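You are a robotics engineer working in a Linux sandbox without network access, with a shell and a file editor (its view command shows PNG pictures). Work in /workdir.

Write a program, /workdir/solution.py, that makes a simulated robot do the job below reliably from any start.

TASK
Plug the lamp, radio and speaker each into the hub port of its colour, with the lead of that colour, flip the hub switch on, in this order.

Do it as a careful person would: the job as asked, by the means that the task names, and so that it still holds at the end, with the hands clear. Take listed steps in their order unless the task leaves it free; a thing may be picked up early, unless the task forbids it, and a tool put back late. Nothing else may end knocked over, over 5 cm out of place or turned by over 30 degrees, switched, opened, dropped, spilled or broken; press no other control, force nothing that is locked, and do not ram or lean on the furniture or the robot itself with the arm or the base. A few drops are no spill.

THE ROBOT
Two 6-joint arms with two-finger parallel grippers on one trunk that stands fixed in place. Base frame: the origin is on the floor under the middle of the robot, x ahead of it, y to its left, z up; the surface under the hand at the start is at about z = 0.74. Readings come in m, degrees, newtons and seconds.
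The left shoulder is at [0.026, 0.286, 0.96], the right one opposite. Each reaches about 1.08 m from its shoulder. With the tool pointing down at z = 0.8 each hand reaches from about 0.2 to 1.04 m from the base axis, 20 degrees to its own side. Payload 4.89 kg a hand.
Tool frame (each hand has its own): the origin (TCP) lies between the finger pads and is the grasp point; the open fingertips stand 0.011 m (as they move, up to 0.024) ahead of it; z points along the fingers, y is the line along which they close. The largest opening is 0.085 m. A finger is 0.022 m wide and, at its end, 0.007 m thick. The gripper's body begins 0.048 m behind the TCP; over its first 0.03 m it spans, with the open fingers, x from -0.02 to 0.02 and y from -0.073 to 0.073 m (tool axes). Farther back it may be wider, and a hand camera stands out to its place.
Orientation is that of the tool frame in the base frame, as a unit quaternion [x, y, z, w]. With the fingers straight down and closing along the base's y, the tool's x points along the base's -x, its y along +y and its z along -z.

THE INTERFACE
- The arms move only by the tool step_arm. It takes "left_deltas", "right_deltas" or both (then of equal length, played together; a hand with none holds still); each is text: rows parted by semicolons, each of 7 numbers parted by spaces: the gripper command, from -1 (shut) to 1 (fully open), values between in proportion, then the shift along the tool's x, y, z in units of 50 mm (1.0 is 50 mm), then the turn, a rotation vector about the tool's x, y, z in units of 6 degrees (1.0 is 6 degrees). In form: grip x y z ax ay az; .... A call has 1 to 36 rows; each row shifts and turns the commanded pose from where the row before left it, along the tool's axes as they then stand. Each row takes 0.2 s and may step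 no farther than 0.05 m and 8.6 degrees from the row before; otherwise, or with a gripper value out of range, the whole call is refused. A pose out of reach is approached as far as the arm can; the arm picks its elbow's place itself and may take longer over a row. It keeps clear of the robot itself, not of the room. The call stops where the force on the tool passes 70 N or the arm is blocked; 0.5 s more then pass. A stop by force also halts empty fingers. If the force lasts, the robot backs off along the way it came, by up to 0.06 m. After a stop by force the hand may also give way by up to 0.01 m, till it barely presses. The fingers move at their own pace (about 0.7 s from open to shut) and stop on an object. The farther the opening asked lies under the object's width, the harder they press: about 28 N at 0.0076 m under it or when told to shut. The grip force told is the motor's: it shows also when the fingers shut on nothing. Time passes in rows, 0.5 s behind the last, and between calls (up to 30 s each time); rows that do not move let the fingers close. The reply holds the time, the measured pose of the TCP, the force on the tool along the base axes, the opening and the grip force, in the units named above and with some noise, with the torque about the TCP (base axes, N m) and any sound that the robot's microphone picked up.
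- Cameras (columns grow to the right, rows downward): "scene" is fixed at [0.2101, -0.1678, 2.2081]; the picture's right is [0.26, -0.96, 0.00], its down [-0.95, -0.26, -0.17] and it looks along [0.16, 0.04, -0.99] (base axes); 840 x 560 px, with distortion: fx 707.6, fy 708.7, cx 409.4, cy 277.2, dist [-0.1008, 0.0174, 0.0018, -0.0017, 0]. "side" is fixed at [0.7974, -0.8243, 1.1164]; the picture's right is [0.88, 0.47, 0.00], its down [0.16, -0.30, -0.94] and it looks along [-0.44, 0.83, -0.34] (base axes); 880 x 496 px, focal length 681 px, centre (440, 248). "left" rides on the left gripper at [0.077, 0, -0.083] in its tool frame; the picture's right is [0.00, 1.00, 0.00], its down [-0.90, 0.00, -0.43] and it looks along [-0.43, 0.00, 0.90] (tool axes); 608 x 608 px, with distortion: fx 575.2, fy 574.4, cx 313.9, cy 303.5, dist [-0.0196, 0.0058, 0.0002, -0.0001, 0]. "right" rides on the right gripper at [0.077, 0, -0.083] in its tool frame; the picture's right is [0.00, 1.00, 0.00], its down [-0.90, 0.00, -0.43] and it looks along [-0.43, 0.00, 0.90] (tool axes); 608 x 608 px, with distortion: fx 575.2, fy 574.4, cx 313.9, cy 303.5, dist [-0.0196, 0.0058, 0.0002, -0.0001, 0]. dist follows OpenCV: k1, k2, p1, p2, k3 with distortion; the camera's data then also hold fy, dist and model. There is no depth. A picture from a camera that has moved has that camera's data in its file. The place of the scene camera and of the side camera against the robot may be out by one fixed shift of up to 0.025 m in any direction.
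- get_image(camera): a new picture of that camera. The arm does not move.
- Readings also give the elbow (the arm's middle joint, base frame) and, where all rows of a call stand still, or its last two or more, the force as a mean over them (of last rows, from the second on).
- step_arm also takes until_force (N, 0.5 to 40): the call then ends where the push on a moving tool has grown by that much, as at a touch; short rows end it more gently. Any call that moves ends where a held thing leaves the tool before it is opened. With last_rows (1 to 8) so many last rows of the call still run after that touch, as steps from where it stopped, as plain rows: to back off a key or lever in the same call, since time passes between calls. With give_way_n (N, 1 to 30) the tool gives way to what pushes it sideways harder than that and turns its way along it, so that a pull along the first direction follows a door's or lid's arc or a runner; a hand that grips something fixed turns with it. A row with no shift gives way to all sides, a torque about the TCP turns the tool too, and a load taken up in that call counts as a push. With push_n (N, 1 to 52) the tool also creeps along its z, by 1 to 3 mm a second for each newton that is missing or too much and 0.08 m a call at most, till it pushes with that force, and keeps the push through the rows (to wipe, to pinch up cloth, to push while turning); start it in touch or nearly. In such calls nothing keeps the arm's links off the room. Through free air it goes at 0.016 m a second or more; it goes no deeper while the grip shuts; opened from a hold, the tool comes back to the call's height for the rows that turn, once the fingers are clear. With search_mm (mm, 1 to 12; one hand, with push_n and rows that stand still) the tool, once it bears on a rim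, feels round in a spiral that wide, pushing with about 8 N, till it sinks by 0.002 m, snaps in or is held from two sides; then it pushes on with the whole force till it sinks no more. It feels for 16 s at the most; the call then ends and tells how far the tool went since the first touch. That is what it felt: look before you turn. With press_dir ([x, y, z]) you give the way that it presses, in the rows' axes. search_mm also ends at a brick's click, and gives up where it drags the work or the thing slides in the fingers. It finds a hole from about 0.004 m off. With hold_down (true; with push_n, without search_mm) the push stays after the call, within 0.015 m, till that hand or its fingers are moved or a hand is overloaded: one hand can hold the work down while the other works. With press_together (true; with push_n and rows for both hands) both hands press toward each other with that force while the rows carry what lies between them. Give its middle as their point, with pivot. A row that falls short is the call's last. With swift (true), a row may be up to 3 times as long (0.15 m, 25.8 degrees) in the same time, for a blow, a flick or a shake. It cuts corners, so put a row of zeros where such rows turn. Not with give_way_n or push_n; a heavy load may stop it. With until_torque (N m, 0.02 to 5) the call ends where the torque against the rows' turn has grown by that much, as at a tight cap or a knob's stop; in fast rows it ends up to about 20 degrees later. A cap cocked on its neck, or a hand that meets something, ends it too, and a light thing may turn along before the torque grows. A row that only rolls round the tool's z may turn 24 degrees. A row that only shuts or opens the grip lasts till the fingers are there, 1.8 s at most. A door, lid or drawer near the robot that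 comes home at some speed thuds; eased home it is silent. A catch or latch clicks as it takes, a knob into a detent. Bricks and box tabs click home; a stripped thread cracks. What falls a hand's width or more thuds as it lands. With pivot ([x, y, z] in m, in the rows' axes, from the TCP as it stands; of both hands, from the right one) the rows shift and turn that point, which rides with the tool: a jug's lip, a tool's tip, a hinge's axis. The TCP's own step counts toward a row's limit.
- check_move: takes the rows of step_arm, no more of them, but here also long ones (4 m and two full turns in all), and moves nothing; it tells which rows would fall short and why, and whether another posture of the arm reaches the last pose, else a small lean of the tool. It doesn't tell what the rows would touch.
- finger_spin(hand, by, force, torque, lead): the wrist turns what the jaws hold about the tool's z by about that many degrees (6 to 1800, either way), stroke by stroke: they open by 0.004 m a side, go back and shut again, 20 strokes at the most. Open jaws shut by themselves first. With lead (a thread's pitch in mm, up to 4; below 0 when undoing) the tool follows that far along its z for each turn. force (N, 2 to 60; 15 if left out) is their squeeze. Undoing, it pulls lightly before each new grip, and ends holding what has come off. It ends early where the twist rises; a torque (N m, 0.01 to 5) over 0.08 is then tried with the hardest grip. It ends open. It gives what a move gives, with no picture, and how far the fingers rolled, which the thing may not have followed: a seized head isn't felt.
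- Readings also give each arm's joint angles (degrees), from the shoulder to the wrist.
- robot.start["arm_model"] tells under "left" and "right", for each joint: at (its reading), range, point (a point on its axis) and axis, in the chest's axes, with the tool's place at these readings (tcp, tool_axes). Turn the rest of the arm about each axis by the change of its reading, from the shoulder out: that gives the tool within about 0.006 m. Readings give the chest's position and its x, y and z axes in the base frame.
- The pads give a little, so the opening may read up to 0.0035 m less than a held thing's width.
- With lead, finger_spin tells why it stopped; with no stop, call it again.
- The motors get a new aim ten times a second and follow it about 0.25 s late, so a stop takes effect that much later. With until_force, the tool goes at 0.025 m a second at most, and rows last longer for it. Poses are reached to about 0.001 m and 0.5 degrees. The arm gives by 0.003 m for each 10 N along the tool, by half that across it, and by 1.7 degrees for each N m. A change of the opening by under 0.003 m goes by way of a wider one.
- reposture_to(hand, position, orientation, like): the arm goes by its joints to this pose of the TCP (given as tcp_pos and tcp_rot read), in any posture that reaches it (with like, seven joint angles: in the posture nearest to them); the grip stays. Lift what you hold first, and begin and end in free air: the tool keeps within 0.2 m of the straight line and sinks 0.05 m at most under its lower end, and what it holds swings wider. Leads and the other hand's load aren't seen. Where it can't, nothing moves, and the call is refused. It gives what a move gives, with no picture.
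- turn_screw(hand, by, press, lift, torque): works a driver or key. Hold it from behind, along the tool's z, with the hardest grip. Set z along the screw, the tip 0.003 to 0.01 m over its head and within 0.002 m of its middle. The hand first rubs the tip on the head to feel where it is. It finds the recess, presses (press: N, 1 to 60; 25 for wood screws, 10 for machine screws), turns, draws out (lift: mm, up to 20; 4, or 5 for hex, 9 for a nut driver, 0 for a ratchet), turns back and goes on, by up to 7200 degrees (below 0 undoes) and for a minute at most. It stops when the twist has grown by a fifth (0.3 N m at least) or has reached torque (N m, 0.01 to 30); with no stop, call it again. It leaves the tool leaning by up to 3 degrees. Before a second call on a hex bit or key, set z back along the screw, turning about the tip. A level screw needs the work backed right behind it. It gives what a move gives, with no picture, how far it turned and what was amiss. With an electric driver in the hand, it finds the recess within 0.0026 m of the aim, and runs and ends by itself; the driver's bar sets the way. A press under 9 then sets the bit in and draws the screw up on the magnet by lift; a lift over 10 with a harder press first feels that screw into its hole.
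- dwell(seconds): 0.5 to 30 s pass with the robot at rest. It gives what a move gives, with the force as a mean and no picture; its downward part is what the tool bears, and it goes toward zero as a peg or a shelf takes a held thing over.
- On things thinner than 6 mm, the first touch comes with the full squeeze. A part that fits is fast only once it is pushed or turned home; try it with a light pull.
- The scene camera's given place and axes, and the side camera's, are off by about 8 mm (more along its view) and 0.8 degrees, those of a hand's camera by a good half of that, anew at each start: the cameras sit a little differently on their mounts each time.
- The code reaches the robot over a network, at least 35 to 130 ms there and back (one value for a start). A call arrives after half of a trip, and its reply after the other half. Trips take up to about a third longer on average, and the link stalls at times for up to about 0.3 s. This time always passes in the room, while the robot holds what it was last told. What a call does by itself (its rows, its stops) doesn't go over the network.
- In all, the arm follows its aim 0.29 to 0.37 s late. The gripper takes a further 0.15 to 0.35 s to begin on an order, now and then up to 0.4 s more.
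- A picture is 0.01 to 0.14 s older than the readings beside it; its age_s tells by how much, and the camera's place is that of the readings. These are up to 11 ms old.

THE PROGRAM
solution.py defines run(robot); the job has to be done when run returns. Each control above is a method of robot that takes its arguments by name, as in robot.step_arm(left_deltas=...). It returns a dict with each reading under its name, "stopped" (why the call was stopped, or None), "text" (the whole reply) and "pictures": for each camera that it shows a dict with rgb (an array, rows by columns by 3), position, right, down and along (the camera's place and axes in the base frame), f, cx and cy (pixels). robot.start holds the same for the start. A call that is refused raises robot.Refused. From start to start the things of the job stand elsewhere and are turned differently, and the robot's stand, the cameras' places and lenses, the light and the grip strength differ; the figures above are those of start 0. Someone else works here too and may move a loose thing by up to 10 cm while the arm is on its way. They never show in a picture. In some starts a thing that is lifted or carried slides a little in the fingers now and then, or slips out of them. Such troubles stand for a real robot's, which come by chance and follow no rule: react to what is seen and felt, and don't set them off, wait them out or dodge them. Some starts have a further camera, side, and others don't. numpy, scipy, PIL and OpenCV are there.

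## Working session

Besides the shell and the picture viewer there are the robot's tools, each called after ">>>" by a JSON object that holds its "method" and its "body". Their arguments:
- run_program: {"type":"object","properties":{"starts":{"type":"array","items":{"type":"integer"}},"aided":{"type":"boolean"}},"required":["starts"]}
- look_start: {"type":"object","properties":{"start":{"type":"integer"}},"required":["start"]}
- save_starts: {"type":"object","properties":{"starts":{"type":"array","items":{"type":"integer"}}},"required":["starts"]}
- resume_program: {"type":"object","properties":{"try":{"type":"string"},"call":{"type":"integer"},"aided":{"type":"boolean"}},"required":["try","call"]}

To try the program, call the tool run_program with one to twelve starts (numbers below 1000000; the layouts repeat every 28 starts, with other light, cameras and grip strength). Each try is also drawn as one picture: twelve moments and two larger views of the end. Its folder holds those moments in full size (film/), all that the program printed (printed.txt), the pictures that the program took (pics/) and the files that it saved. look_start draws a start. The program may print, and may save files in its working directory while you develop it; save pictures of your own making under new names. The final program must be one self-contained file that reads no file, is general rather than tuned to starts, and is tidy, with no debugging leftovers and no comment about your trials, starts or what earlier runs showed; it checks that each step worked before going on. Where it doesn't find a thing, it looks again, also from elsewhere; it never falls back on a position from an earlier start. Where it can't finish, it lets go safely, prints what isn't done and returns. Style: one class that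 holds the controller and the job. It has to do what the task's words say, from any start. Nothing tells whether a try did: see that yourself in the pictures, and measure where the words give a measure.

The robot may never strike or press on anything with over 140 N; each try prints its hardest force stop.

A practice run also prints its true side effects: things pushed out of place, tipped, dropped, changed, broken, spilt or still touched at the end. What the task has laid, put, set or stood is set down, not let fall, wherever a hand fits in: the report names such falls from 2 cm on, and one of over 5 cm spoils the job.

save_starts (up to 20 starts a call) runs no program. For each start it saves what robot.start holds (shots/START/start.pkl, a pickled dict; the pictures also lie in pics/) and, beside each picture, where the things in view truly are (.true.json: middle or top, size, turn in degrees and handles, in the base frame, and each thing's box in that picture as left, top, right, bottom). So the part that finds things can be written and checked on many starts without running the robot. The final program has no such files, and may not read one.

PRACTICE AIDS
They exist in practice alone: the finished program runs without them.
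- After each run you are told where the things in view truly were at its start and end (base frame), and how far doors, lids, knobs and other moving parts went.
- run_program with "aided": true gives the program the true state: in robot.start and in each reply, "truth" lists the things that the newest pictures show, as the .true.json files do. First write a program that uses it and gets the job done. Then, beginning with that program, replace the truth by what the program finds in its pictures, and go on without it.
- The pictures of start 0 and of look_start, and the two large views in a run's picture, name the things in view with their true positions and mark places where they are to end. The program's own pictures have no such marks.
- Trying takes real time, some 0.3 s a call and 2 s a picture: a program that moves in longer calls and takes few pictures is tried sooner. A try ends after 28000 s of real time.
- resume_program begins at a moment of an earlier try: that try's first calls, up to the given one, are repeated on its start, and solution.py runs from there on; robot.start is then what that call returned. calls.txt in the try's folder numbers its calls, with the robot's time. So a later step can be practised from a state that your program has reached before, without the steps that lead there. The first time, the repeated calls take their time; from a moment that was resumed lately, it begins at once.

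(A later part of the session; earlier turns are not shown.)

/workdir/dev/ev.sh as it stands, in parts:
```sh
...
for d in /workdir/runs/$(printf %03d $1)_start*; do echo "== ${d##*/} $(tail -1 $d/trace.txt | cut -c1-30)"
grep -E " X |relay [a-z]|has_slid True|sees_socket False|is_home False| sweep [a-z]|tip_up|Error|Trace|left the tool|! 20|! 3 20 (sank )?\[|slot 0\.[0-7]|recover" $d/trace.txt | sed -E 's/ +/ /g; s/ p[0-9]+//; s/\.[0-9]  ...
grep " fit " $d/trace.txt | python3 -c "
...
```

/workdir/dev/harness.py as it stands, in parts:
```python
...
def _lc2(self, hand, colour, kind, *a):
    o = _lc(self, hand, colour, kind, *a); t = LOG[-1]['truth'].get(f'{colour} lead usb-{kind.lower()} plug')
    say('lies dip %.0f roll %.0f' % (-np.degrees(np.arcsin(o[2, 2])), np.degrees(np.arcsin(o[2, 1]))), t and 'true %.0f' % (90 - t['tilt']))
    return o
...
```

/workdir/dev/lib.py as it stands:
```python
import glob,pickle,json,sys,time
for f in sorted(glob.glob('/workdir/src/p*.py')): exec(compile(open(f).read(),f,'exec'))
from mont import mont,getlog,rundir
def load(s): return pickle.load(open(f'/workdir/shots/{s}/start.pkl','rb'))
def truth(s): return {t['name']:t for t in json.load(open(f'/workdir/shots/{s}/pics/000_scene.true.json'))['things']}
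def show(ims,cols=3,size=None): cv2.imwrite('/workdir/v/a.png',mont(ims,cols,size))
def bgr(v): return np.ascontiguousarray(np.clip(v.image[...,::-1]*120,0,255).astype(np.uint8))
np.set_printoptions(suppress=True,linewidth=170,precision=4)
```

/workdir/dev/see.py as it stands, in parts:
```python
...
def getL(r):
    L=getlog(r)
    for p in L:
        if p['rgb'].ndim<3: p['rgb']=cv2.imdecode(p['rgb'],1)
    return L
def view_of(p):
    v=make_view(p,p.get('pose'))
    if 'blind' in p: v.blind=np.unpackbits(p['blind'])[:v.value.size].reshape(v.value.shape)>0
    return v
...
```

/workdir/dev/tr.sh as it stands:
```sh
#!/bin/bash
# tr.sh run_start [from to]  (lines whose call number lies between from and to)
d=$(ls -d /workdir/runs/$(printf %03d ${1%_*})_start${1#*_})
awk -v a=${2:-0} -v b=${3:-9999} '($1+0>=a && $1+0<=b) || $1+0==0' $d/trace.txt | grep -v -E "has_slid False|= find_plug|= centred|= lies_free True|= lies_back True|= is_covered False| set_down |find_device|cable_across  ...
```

```bash
cd /workdir; for s in 36 81 15 16; do echo "== $s"; grep -E "lies dip|smooth_down|X " runs/030_start$s/trace.txt | sed -E 's/ +/ /g; s/ <.*//; s/lies dip/d/; s/ roll / r/; s/ true / t/; s/\.[0-9] p/ p/' | awk '{$2="";print}' | cut -c1-50 | tr '\n' ';'; echo; done
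```

```text
== 36
82  p23 d -0 r-0 t8;104  p28 X insert forced failure;119  p31 d 1 r-61 t0;156  p39 d -0 r-0 t-1;180  p44 X insert forced failure;195  p47 d 0 r90 t13;216  p51 X hand_over the plug has slid too far in ;246  p56 d 0 r0 t7;282  p66 d -0 r-0 t7;305  p71 X insert forced failure;344  p78 d 1 r-15 t0;349  p78 X pick the fingers met something on the w;359  p81 d 4 r-19 t0;431  p95 d -0 r0 t4;453  p100 X insert forced failure;468  p103 d 26 r-1 t43;468  p103 smooth_down right C;477  p106 d 13 r-0 t17;539  p119 d -0 r90 t9;560  p124 X insert forced failure;576  p127 d 6 r3 t0;614  p135 d 0 r0 t0;634  p140 X insert forced failure;649  p143 d 54 r1 t51;649  p143 smooth_down right C;659  p146 d 12 r0 t15;659  p146 X pick there is no room for the fingers;667  p149 d 13 r1 t15;
== 81
141  p39 d 10 r-1 t9;164  p44 X insert forced failure;164  p44 X set_down there is no place to lay the l;221  p56 d 13 r3 t12;231  p58 X measure_held the plug is not seen in th;271  p65 d 23 r1 t21;271  p65 smooth_down right A;282  p68 d 10 r-1 t10;321  p76 d 0 r90 t0;346  p81 X insert forced failure;369  p85 X relay the fingers did not shut on it;383  p88 X relay the fingers did not shut on it;403  p92 X relay the fingers did not shut on it;421  p96 X set_down a move was stopped: stopped in;422  p96 X set_down a move was stopped: stopped in;440  p99 X set_down a move was stopped: stopped in;441  p99 X set_down a move was stopped: stopped in;463  p103 X set_down a move was stopped: stopped i;464  p103 X set_down a move was stopped: stopped i;484  p107 X relay the fingers did not shut on it;524  p114 X relay the fingers did not shut on it;542  p118 X relay the fingers did not shut on it;557  p121 X relay the fingers met something on the;573  p125 X relay the fingers did not shut on it;
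== 15
70  p20 d -1 r-0 t0;77  p20 X hand_over a move was stopped: stopped in;87  p23 d -0 r-0 t0;118  p31 X insert forced failure;119  p31 X set_down there is no place to lay the l;159  p42 d 11 r-3 t9;166  p42 X pick the fingers did not shut on it;176  p45 d 12 r-4 t9;181  p45 X pick the fingers did not shut on it;209  p51 d 12 r2 t10;213  p51 X pick the fingers did not shut on it;222  p54 d 8 r0 t10;227  p54 X pick the fingers did not shut on it;256  p60 d 20 r-4 t17;262  p60 X pick the fingers did not shut on it;272  p63 d 20 r-2 t17;327  p74 d 2 r-0 t9;348  p79 X insert forced failure;363  p82 d 0 r76 t0;432  p104 d -0 r-0 t4;438  p104 X pick the fingers did not shut on it;447  p107 d -0 r-0 t5;472  p112 X insert forced failure;530  p123 d 1 r77 t0;582  p134 d -0 r-0 t-1;608  p139 X insert forced failure;623  p142 d 25 r-0 t30;623  p142 smooth_down right C;632  p145 d 10 r-0 t12;672  p155 d -0 r0 t8;697  p160 X insert forced failure;713  p163 d -2 r64 t0;766  p174 d -1 r61 t-3;790  p179 X insert forced failure;806  p182 d -0 r0 t0;
== 16
70  p20 d -0 r-0 t0;95  p25 X insert forced failure;112  p28 d 50 r-0 t51;112  p28 smooth_down left A;163  p39 d -0 r47 t0;172  p41 X measure_held the plug is not seen in th;188  p44 d -0 r-0 t1;233  p55 d 0 r90 t0;255  p60 X insert forced failure;270  p63 d 0 r0 t7;386  p85 d 23 r-1 t20;386  p85 smooth_down right A;396  p88 d 0 r-0 t9;419  p93 X insert forced failure;434  p96 d 1 r-57 t0;475  p105 d -0 r-0 t0;497  p110 X insert forced failure;513  p113 d 20 r-1 t42;524  p115 X hand_over the plug has turned in the f;554  p120 d 20 r1 t47;564  p122 X hand_over the plug has turned in the f;580  p125 d 56 r0 t55;580  p125 smooth_down right C;589  p128 d 6 r-2 t7;688  p146 d 18 r-4 t22;693  p146 X pick the fingers did not shut on it;702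  p149 d 19 r-0 t22;714  p151 X hand_over the plug has turned in the f;748  p157 d 26 r-0 t32;748  p157 smooth_down left A;757  p160 d 8 r-1 t9;781  p165 X insert forced failure;796  p168 d 1 r-53 t0;
```

```bash
cd /workdir && cat > dev/dev.py <<'E'
"""dev.py run_start : how the devices' true poses changed over the pictures"""
from see import *
L=getL(sys.argv[1]); last={}
for i,p in enumerate(L):
    for n,t in p['truth'].items():
        if n in('red lamp','yellow radio','blue speaker'):
            s=np.r_[np.array(t['centre'])*1e3,t.get('yaw',0),t.get('tilt',0)]
            if n in last and (np.abs(s-last[n][1])>[4,4,2,6,6]).any(): print(n,last[n][0],'->',i,'call',L[last[n][0]]['call'],p['call'],last[n][1],s)
            last[n]=(i,s)
E
cd dev; python3 dev.py 30_36; python3 dev.py 30_16; python3 dev.py 30_15
```

```text
yellow radio 139 -> 140 call 634 645 [717. -60. 766. -89.   0.] [655. -56. 763. -99. 104.]
red lamp 101 -> 102 call 462 471 [ 774.  185.  770. -106.    0.] [759. 127. 766.  54.  90.]
```

```bash
cd /workdir && dev/tr.sh 30_36 630 650; dev/tr.sh 30_16 445 475;  python3 dev/see.py 30_36:133,139,140,141+30_16:92,100,101,102 4 400
```

```text
631 1317.0 p139 fit [-6.5 30.6] p0 r0 [ 44. 165.] err [ 0.7 -0.1 0.2]
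632 1321.7 p139 aim right -1
634 1326.6 p140 truth [ 0.5 -0.1 0.2] tilt 2
634 1326.6 p140 recover
634 1326.6 p140 lay C 0.000 0.000 [-0.11 -0.279]
643 1344.0 p140 attempt blue C
645 1347.1 p141 piv [C <575.3 -169.0 744.9 z-99/-50.4 x-101> 0.7398 0.9511]
647 1351.5 p142 piv [C <576.0 -169.2 745.0 z-98/-52.7 x-96> 0.7398 0.9699]
649 1354.1 p143 lies dip 54 roll 1 true 51
649 1354.1 p143 smooth_down right C <576.2 -169.2 746.0 z-98/-53.6 x-95>
446 1013.5 p98 fit [-5.5 19.8] p90 r90 [ 74. 219.] err [-0.7 0.5 0.5]
451 1020.9 p98 shut right 7.7
456 1027.5 p100 fit [-8.4 31.7] p-1 r90 [159. 140.] err [ 0.7 0.6 -0.8]
457 1032.1 p100 aim right -1
459 1036.0 p101 truth [ 0.5 -0.7 -0.3] tilt 2
459 1036.0 p101 = cable_across [0.215, -0.977, 0.0]
459 1036.0 p101 sweep right -1 [0.215, -0.977, 0.0]
462 1042.0 p102 truth [-0.2 -1. 0.2] tilt 2
466 1049.4 p102 ! 3 20 sank heard: snap [0.0001, -0.0001, -0.0078] [0.0, 0.0, 2.0]
469 1054.3 p102 attempt yellow C
471 1057.6 p103 piv [C <516.3 -24.7 742.3 z-145/-0.0 x-55> 0.7393 0.9935]
473 1061.4 p104 piv [C <517.0 -20.7 742.1 z-145/-0.9 x-173> 0.7393 0.9940]
475 1064.3 p105 lies dip -0 roll -0 true 0
475 1064.3 p105 pick right
```

View /workdir/v/a.png

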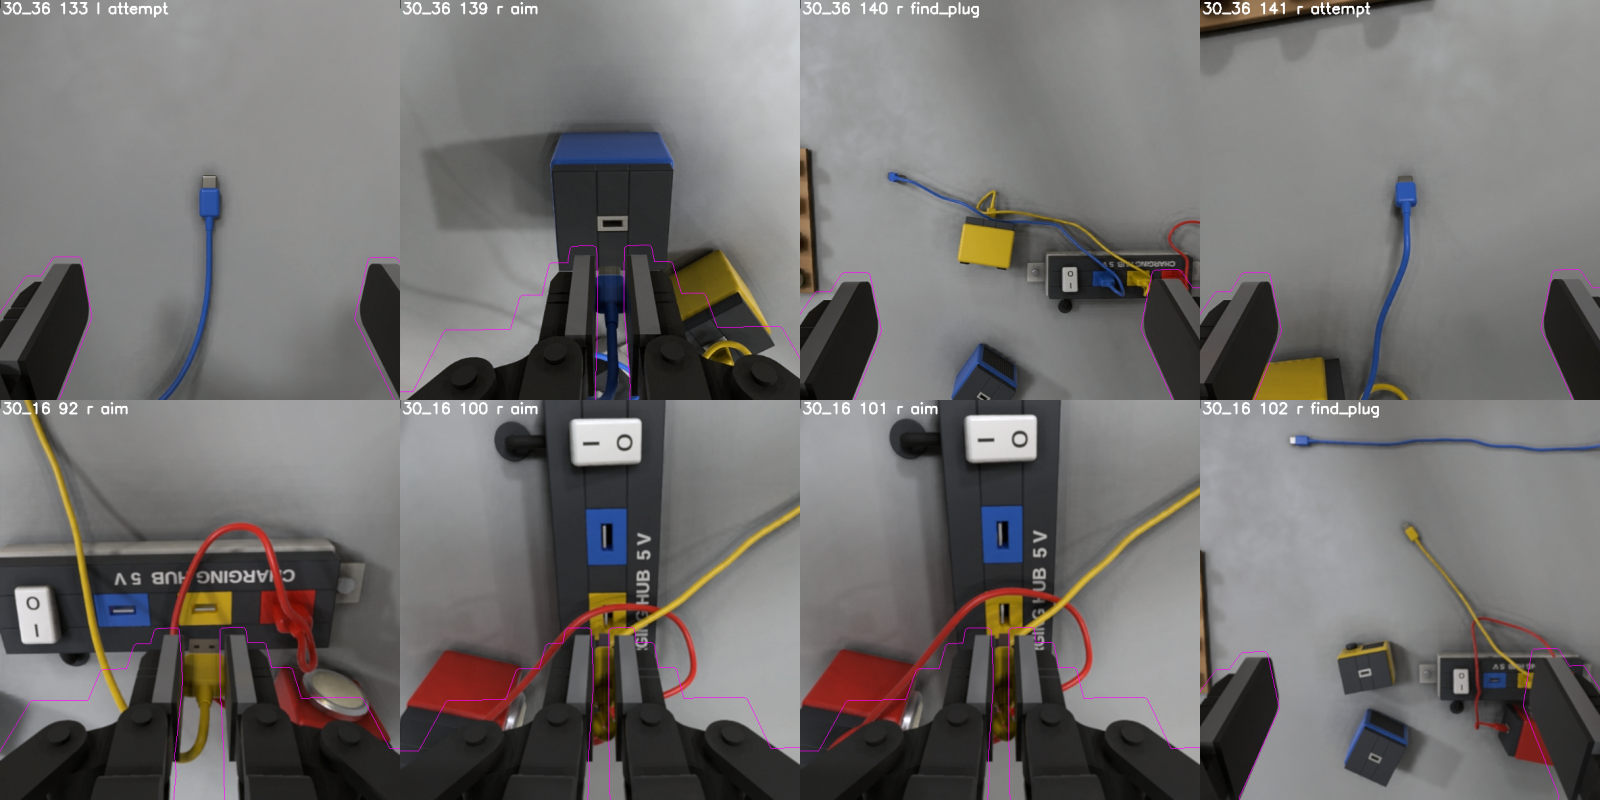

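```bash
cd /workdir && dev/tr.sh 30_81 344 425 | cut -c1-110; dev/tr.sh 30_15 117 182 | cut -c1-110;  python3 dev/see.py 30_81:80,81,82,83,84,95+30_15:31,32,40,41,44,50 4 400
```

```text
344 761.8 p80 aim left 1
346 766.0 p81 truth [ 0. 0.2 -0.7] tilt -0
346 766.0 p81 recover
346 766.0 p81 lay C 0.000 0.000 [-0.069 -0.218]
355 788.6 p81 attempt red C
357 791.9 p82 piv [C <782.8 133.6 745.7 z67/0.0 x157> 0.7401 0.8202]
359 796.2 p83 piv [C <785.7 127.8 745.7 z64/-0.1 x154> 0.7401 0.8124]
362 804.9 p84 piv None
362 804.9 p84 relay red
362 804.9 p84 piv [C <782.8 133.6 745.7 z67/0.0 x157> 0.7401 0.8202]
362 804.9 p84 piv [C <785.7 127.8 745.7 z64/-0.1 x154> 0.7401 0.8124]
369 822.3 p85 shut left 0.8
369 822.3 p85 X relay the fingers did not shut on it
369 822.3 p85 recover
372 829.2 p85 relay red
374 833.4 p86 piv [C <782.0 123.7 745.7 z69/-0.1 x159> 0.7401 0.8342]
376 838.4 p87 piv [C <785.4 121.3 745.7 z66/-0.1 x156> 0.7401]
383 851.3 p88 shut left 0.8
383 851.3 p88 X relay the fingers did not shut on it
383 851.3 p88 recover
387 859.2 p88 attempt red C
389 862.7 p89 piv [C <782.4 126.9 745.6 z68/-0.0 x158> 0.7401 0.8352]
391 867.2 p90 piv [C <785.3 124.3 745.6 z65/-0.1 x155> 0.7401 0.8211]
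394 878.1 p91 piv None
394 878.1 p91 relay red
394 878.1 p91 piv [C <782.4 126.9 745.6 z68/-0.0 x158> 0.7401 0.8352]
394 878.1 p91 piv [C <785.3 124.3 745.6 z65/-0.1 x155> 0.7401 0.8211]
401 895.2 p92 unsettled left [ 0.8 -0.6 -0.7] 0.2 [ 1. -0. -1.]
403 897.8 p92 shut left 0.7
403 897.8 p92 X relay the fingers did not shut on it
403 897.8 p92 recover
406 904.2 p92 attempt red C
408 907.5 p93 piv [C <782.2 128.6 745.7 z68/-0.0 x158> 0.7401 0.8266]
410 911.1 p94 piv [C <784.9 124.0 745.7 z65/-0.2 x155> 0.7401 0.8379]
413 920.8 p95 piv None
413 920.8 p95 relay red
413 920.8 p95 piv [C <782.2 128.6 745.7 z68/-0.0 x158> 0.7401 0.8266]
413 920.8 p95 piv [C <784.9 124.0 745.7 z65/-0.2 x155> 0.7401 0.8379]
420 936.8 p96 shut left 1.3
420 936.8 p96 lay C 0.033 0.071 [-0.065 -0.202]
421 938.7 p96 ! 4 touch [0.0, 1.0, -1.0]
421 938.7 p96 recover
421 938.7 p96 lay C 0.033 0.071 [-0.065 -0.202]
422 940.4 p96 ! 4 touch [1.0, 2.0, -3.0]
423 941.6 p96 ! 3 touch [0.0, 2.0, -2.0]
118 250.2 p31 truth [ 0. -0.1 0.2] tilt 1
118 250.2 p31 recover
123 277.0 p31 relay red
125 279.4 p32 piv None
127 281.9 p33 piv None
129 285.0 p34 piv None
131 289.8 p35 piv None
133 293.2 p36 piv None
135 297.0 p37 piv None
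137 299.6 p38 piv [A <567.1 -334.9 743.9 z3/0.5 x101> 0.7399]
137 299.6 p38 piv [C <516.5 -171.5 742.9 z-114/-0.1 x158> 0.7399 0.9992]
144 316.1 p39 unsettled right [ 0.8 0.2 -0.3] 0.3 [ 0. 0. -0.]
146 318.9 p39 shut right 10.9
146 318.9 p39 lay C 0.000 0.020 [-0.125 -0.259]
152 339.3 p39 attempt red A
154 343.8 p40 piv [A <514.1 182.5 743.9 z139/0.0 x-131> 0.7399 0.9605]
156 347.2 p41 piv [A <515.6 181.9 749.0 z140/-39.3 x137> 0.7399 0.9633]
159 355.6 p42 lies dip 11 roll -3 true 9
159 355.6 p42 pick right
166 365.5 p42 shut right 15.3
166 365.5 p42 X pick the
166 365.5 p42 recover
169 372.8 p42 attempt red A
171 375.2 p43 piv [A <512.9 182.6 743.9 z141/-0.0 x-132> 0.7399 0.9745]
173 378.5 p44 piv [A <514.3 181.5 749.5 z142/-38.5 x138> 0.7399 0.9653]
176 387.1 p45 lies dip 12 roll -4 true 9
176 387.1 p45 pick right
181 394.8 p45 shut right 15.6
181 394.8 p45 X pick the
181 394.8 p45 recover
```

View /workdir/v/a.png

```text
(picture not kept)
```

```bash
cd /workdir && cat src/p5_devices.py
```

```text
# ---------------------------------------------------------------- devices

def fit_socket(view, guess):
    """The pose of a device's socket from the edges of its bright rim, of which cables may hide some, or None."""
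    rim, outward = rim_points(*SOCKET_RIM)
    scale, pose, cables = pixels_per_metre(view, guess[:3, 3]), guess, grown(coloured(view), 3)
    for reach in (0.0025, 0.001, 0.0007):
        pixels, normals, good = rim_edges(view, view.value, place(pose, rim), outward @ pose[:3, :3].T,
                                          round(reach * scale + 0.5), 0.12)
        good &= sample(cables, pixels) < 0.5
        if np.sum(good.reshape(4, -1).sum(1) >= 3) < 3:
            return None

        def misses(x):
            miss = project(view, place(pose @ motion((x[0], x[1], 0), (0, 0, x[2])), rim + outward * x[3])) - pixels
            return np.r_[np.sum(miss * normals, axis=1)[good], x[3] / 0.0002]

        x = least_squares(misses, np.zeros(4), x_scale=(1e-3, 1e-3, 0.1, 1e-3), loss="soft_l1", f_scale=0.5).x
        fitting = np.sum(np.abs(misses(x)) < 1.0)
        pose = pose @ motion((x[0], x[1], 0), (0, 0, x[2]))
    return pose if fitting > max(0.4 * len(rim), 0.75 * good.sum()) else None


def find_sockets(view, colour, table, ignore):
    """Free sockets in view: bright rims on the dark top of a block in this colour."""
    height = table + DEVICES[colour].height
    scale = level_scale(view, height)
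    around = cv2.morphologyEx(view.value, cv2.MORPH_OPEN, np.ones((int(0.013 * scale) | 1,) * 2, np.uint8))
    bright = (view.value > 1.5 * around + 0.08) & (view.saturation < 0.35) & (around < 0.62) & ~view.blind & ~ignore
    found = []
    for blob in blobs(closed(bright, max(1, 0.0005 * scale)), 30e-6 * scale ** 2):
        hull = cv2.convexHull(np.argwhere(blob)[:, ::-1].astype(np.int32))[:, 0]
        middle, size, turned = cv2.minAreaRect(on_level(view, hull, height)[:, :2].astype(np.float32))
        if not (0.0055 < min(size) < 0.0105 and 0.011 < max(size) < 0.0175):
            continue
        pose = frame(np.array([*middle, height]), UP, heading(turned + 90 * (size[0] > size[1])))
        top = project(view, place(pose, rim_points(0.012, 0.016)[0]))
        block = outline_mask(view, [place(pose, box_corners((-0.03, -0.032, table - height), (0.03, 0.032, 0)))])
        solid = {name: np.sum(mask & block) for name, mask in view.masks.items()}
        dark = sample(view.value, top, 1.0) < 0.7 * np.median(view.value[blob])
        slot = outline_mask(view, [place(pose, box_corners((-0.003, -0.005, 0), (0.003, 0.005, 0)))])
        if np.mean(view.masks[colour][slot]) > 0.5:
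            continue
        if dark.mean() > 0.7 and solid[colour] == max(solid.values()) and solid[colour] > 100e-6 * scale ** 2:
            found.append(fit_socket(view, pose))
    return [pose for pose in found if pose is not None]


def find_block(view, colour, table, ignore):
    """The coloured body of a tipped device, or None.

    In a picture from straight above, `top` is the way that its dark cap faces, or None if that does not show.
    """
    height = table + 0.047
    scale = level_scale(view, height)
    bodies = blobs(opened(binary_fill_holes(closed(view.masks[colour], 0.002 * scale)), 0.011 * scale))
    if not bodies:
        return None
    hull = cv2.convexHull(np.argwhere(max(bodies, key=np.sum))[:, ::-1].astype(np.int32))[:, 0]
    face = cv2.fillConvexPoly(np.zeros(view.value.shape, np.uint8), hull, 1) > 0
    middle, size, turned = cv2.minAreaRect(on_level(view, hull, height)[:, :2].astype(np.float32))
    pose = frame(np.array([*middle, height]), UP, heading(turned + 90 * (size[0] > size[1])))
    rim, outward = rim_points(min(size) / 2 + 0.004, max(size) / 2 + 0.004)
    beside = np.median(sample(np.where(ignore, 1, view.value), project(view, place(pose, rim)), 1.0).reshape(4, -1), 1)
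    feet = blobs(face & ~view.masks[colour], 35e-6 * scale ** 2)
    painted, top = np.mean(view.masks[colour][face]), None
    if painted > 0.75 and len(feet) >= 3:
        top = -UP
    elif painted > 0.3 and beside.min() < min(0.5, 0.8 * np.median(beside)):
        top = pose[:3, :3] @ outward.reshape(4, -1, 3)[np.argmin(beside), 0]
    middle = np.array([*middle, table + 0.025]) + (0 if top is None else 0.005 * top * [1, 1, 0])
    return SimpleNamespace(middle=middle, top=top, lengthwise=pose[:3, 1], size=size)


def block_mask(view, block):
    """The pixels of a tipped device, without the cables that run under it."""
    near = outline_mask(view, [block.middle + box_corners((-0.036, -0.036, -0.025), (0.036, 0.036, 0.03))])
    return grown(opened(binary_fill_holes(near & coloured(view)), 0.005 * level_scale(view, block.middle[2])), 2)
```

```bash
cd /workdir/dev && cat > aims.py <<'E'
"""aims.py colour kind runs... : the last aim picture for that plug"""
from see import *
ims=[]
for r in sys.argv[3:]:
    L=getL(r)
    for c in sys.argv[1].split(','):
        idx=[i for i,p in enumerate(L) if p['tag']=='aim' and p.get('prior',[0,0])[:2]==(c,sys.argv[2])]
        if idx:
            im=np.clip(view_of(L[idx[0]]).image[...,::-1]*150,0,255).astype(np.uint8)[60:].copy(); cv2.putText(im,f"{r} {idx[0]} {L[idx[0]]['cam'][0]}",(3,30),0,1.1,(255,255,255),2); ims.append(cv2.resize(im,(266,240),interpolation=cv2.INTER_AREA))
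cv2.imwrite('/workdir/v/a.png',np.vstack([np.hstack((ims[i:i+6]+[ims[0]*0]*6)[:6]) for i in range(0,len(ims),6)]))
E
python3 aims.py yellow,blue A 28_58 28_69 28_33 28_34 29_35 29_36 29_37 29_38 29_39 29_40 29_42 30_15
```

```text
(no output)
```

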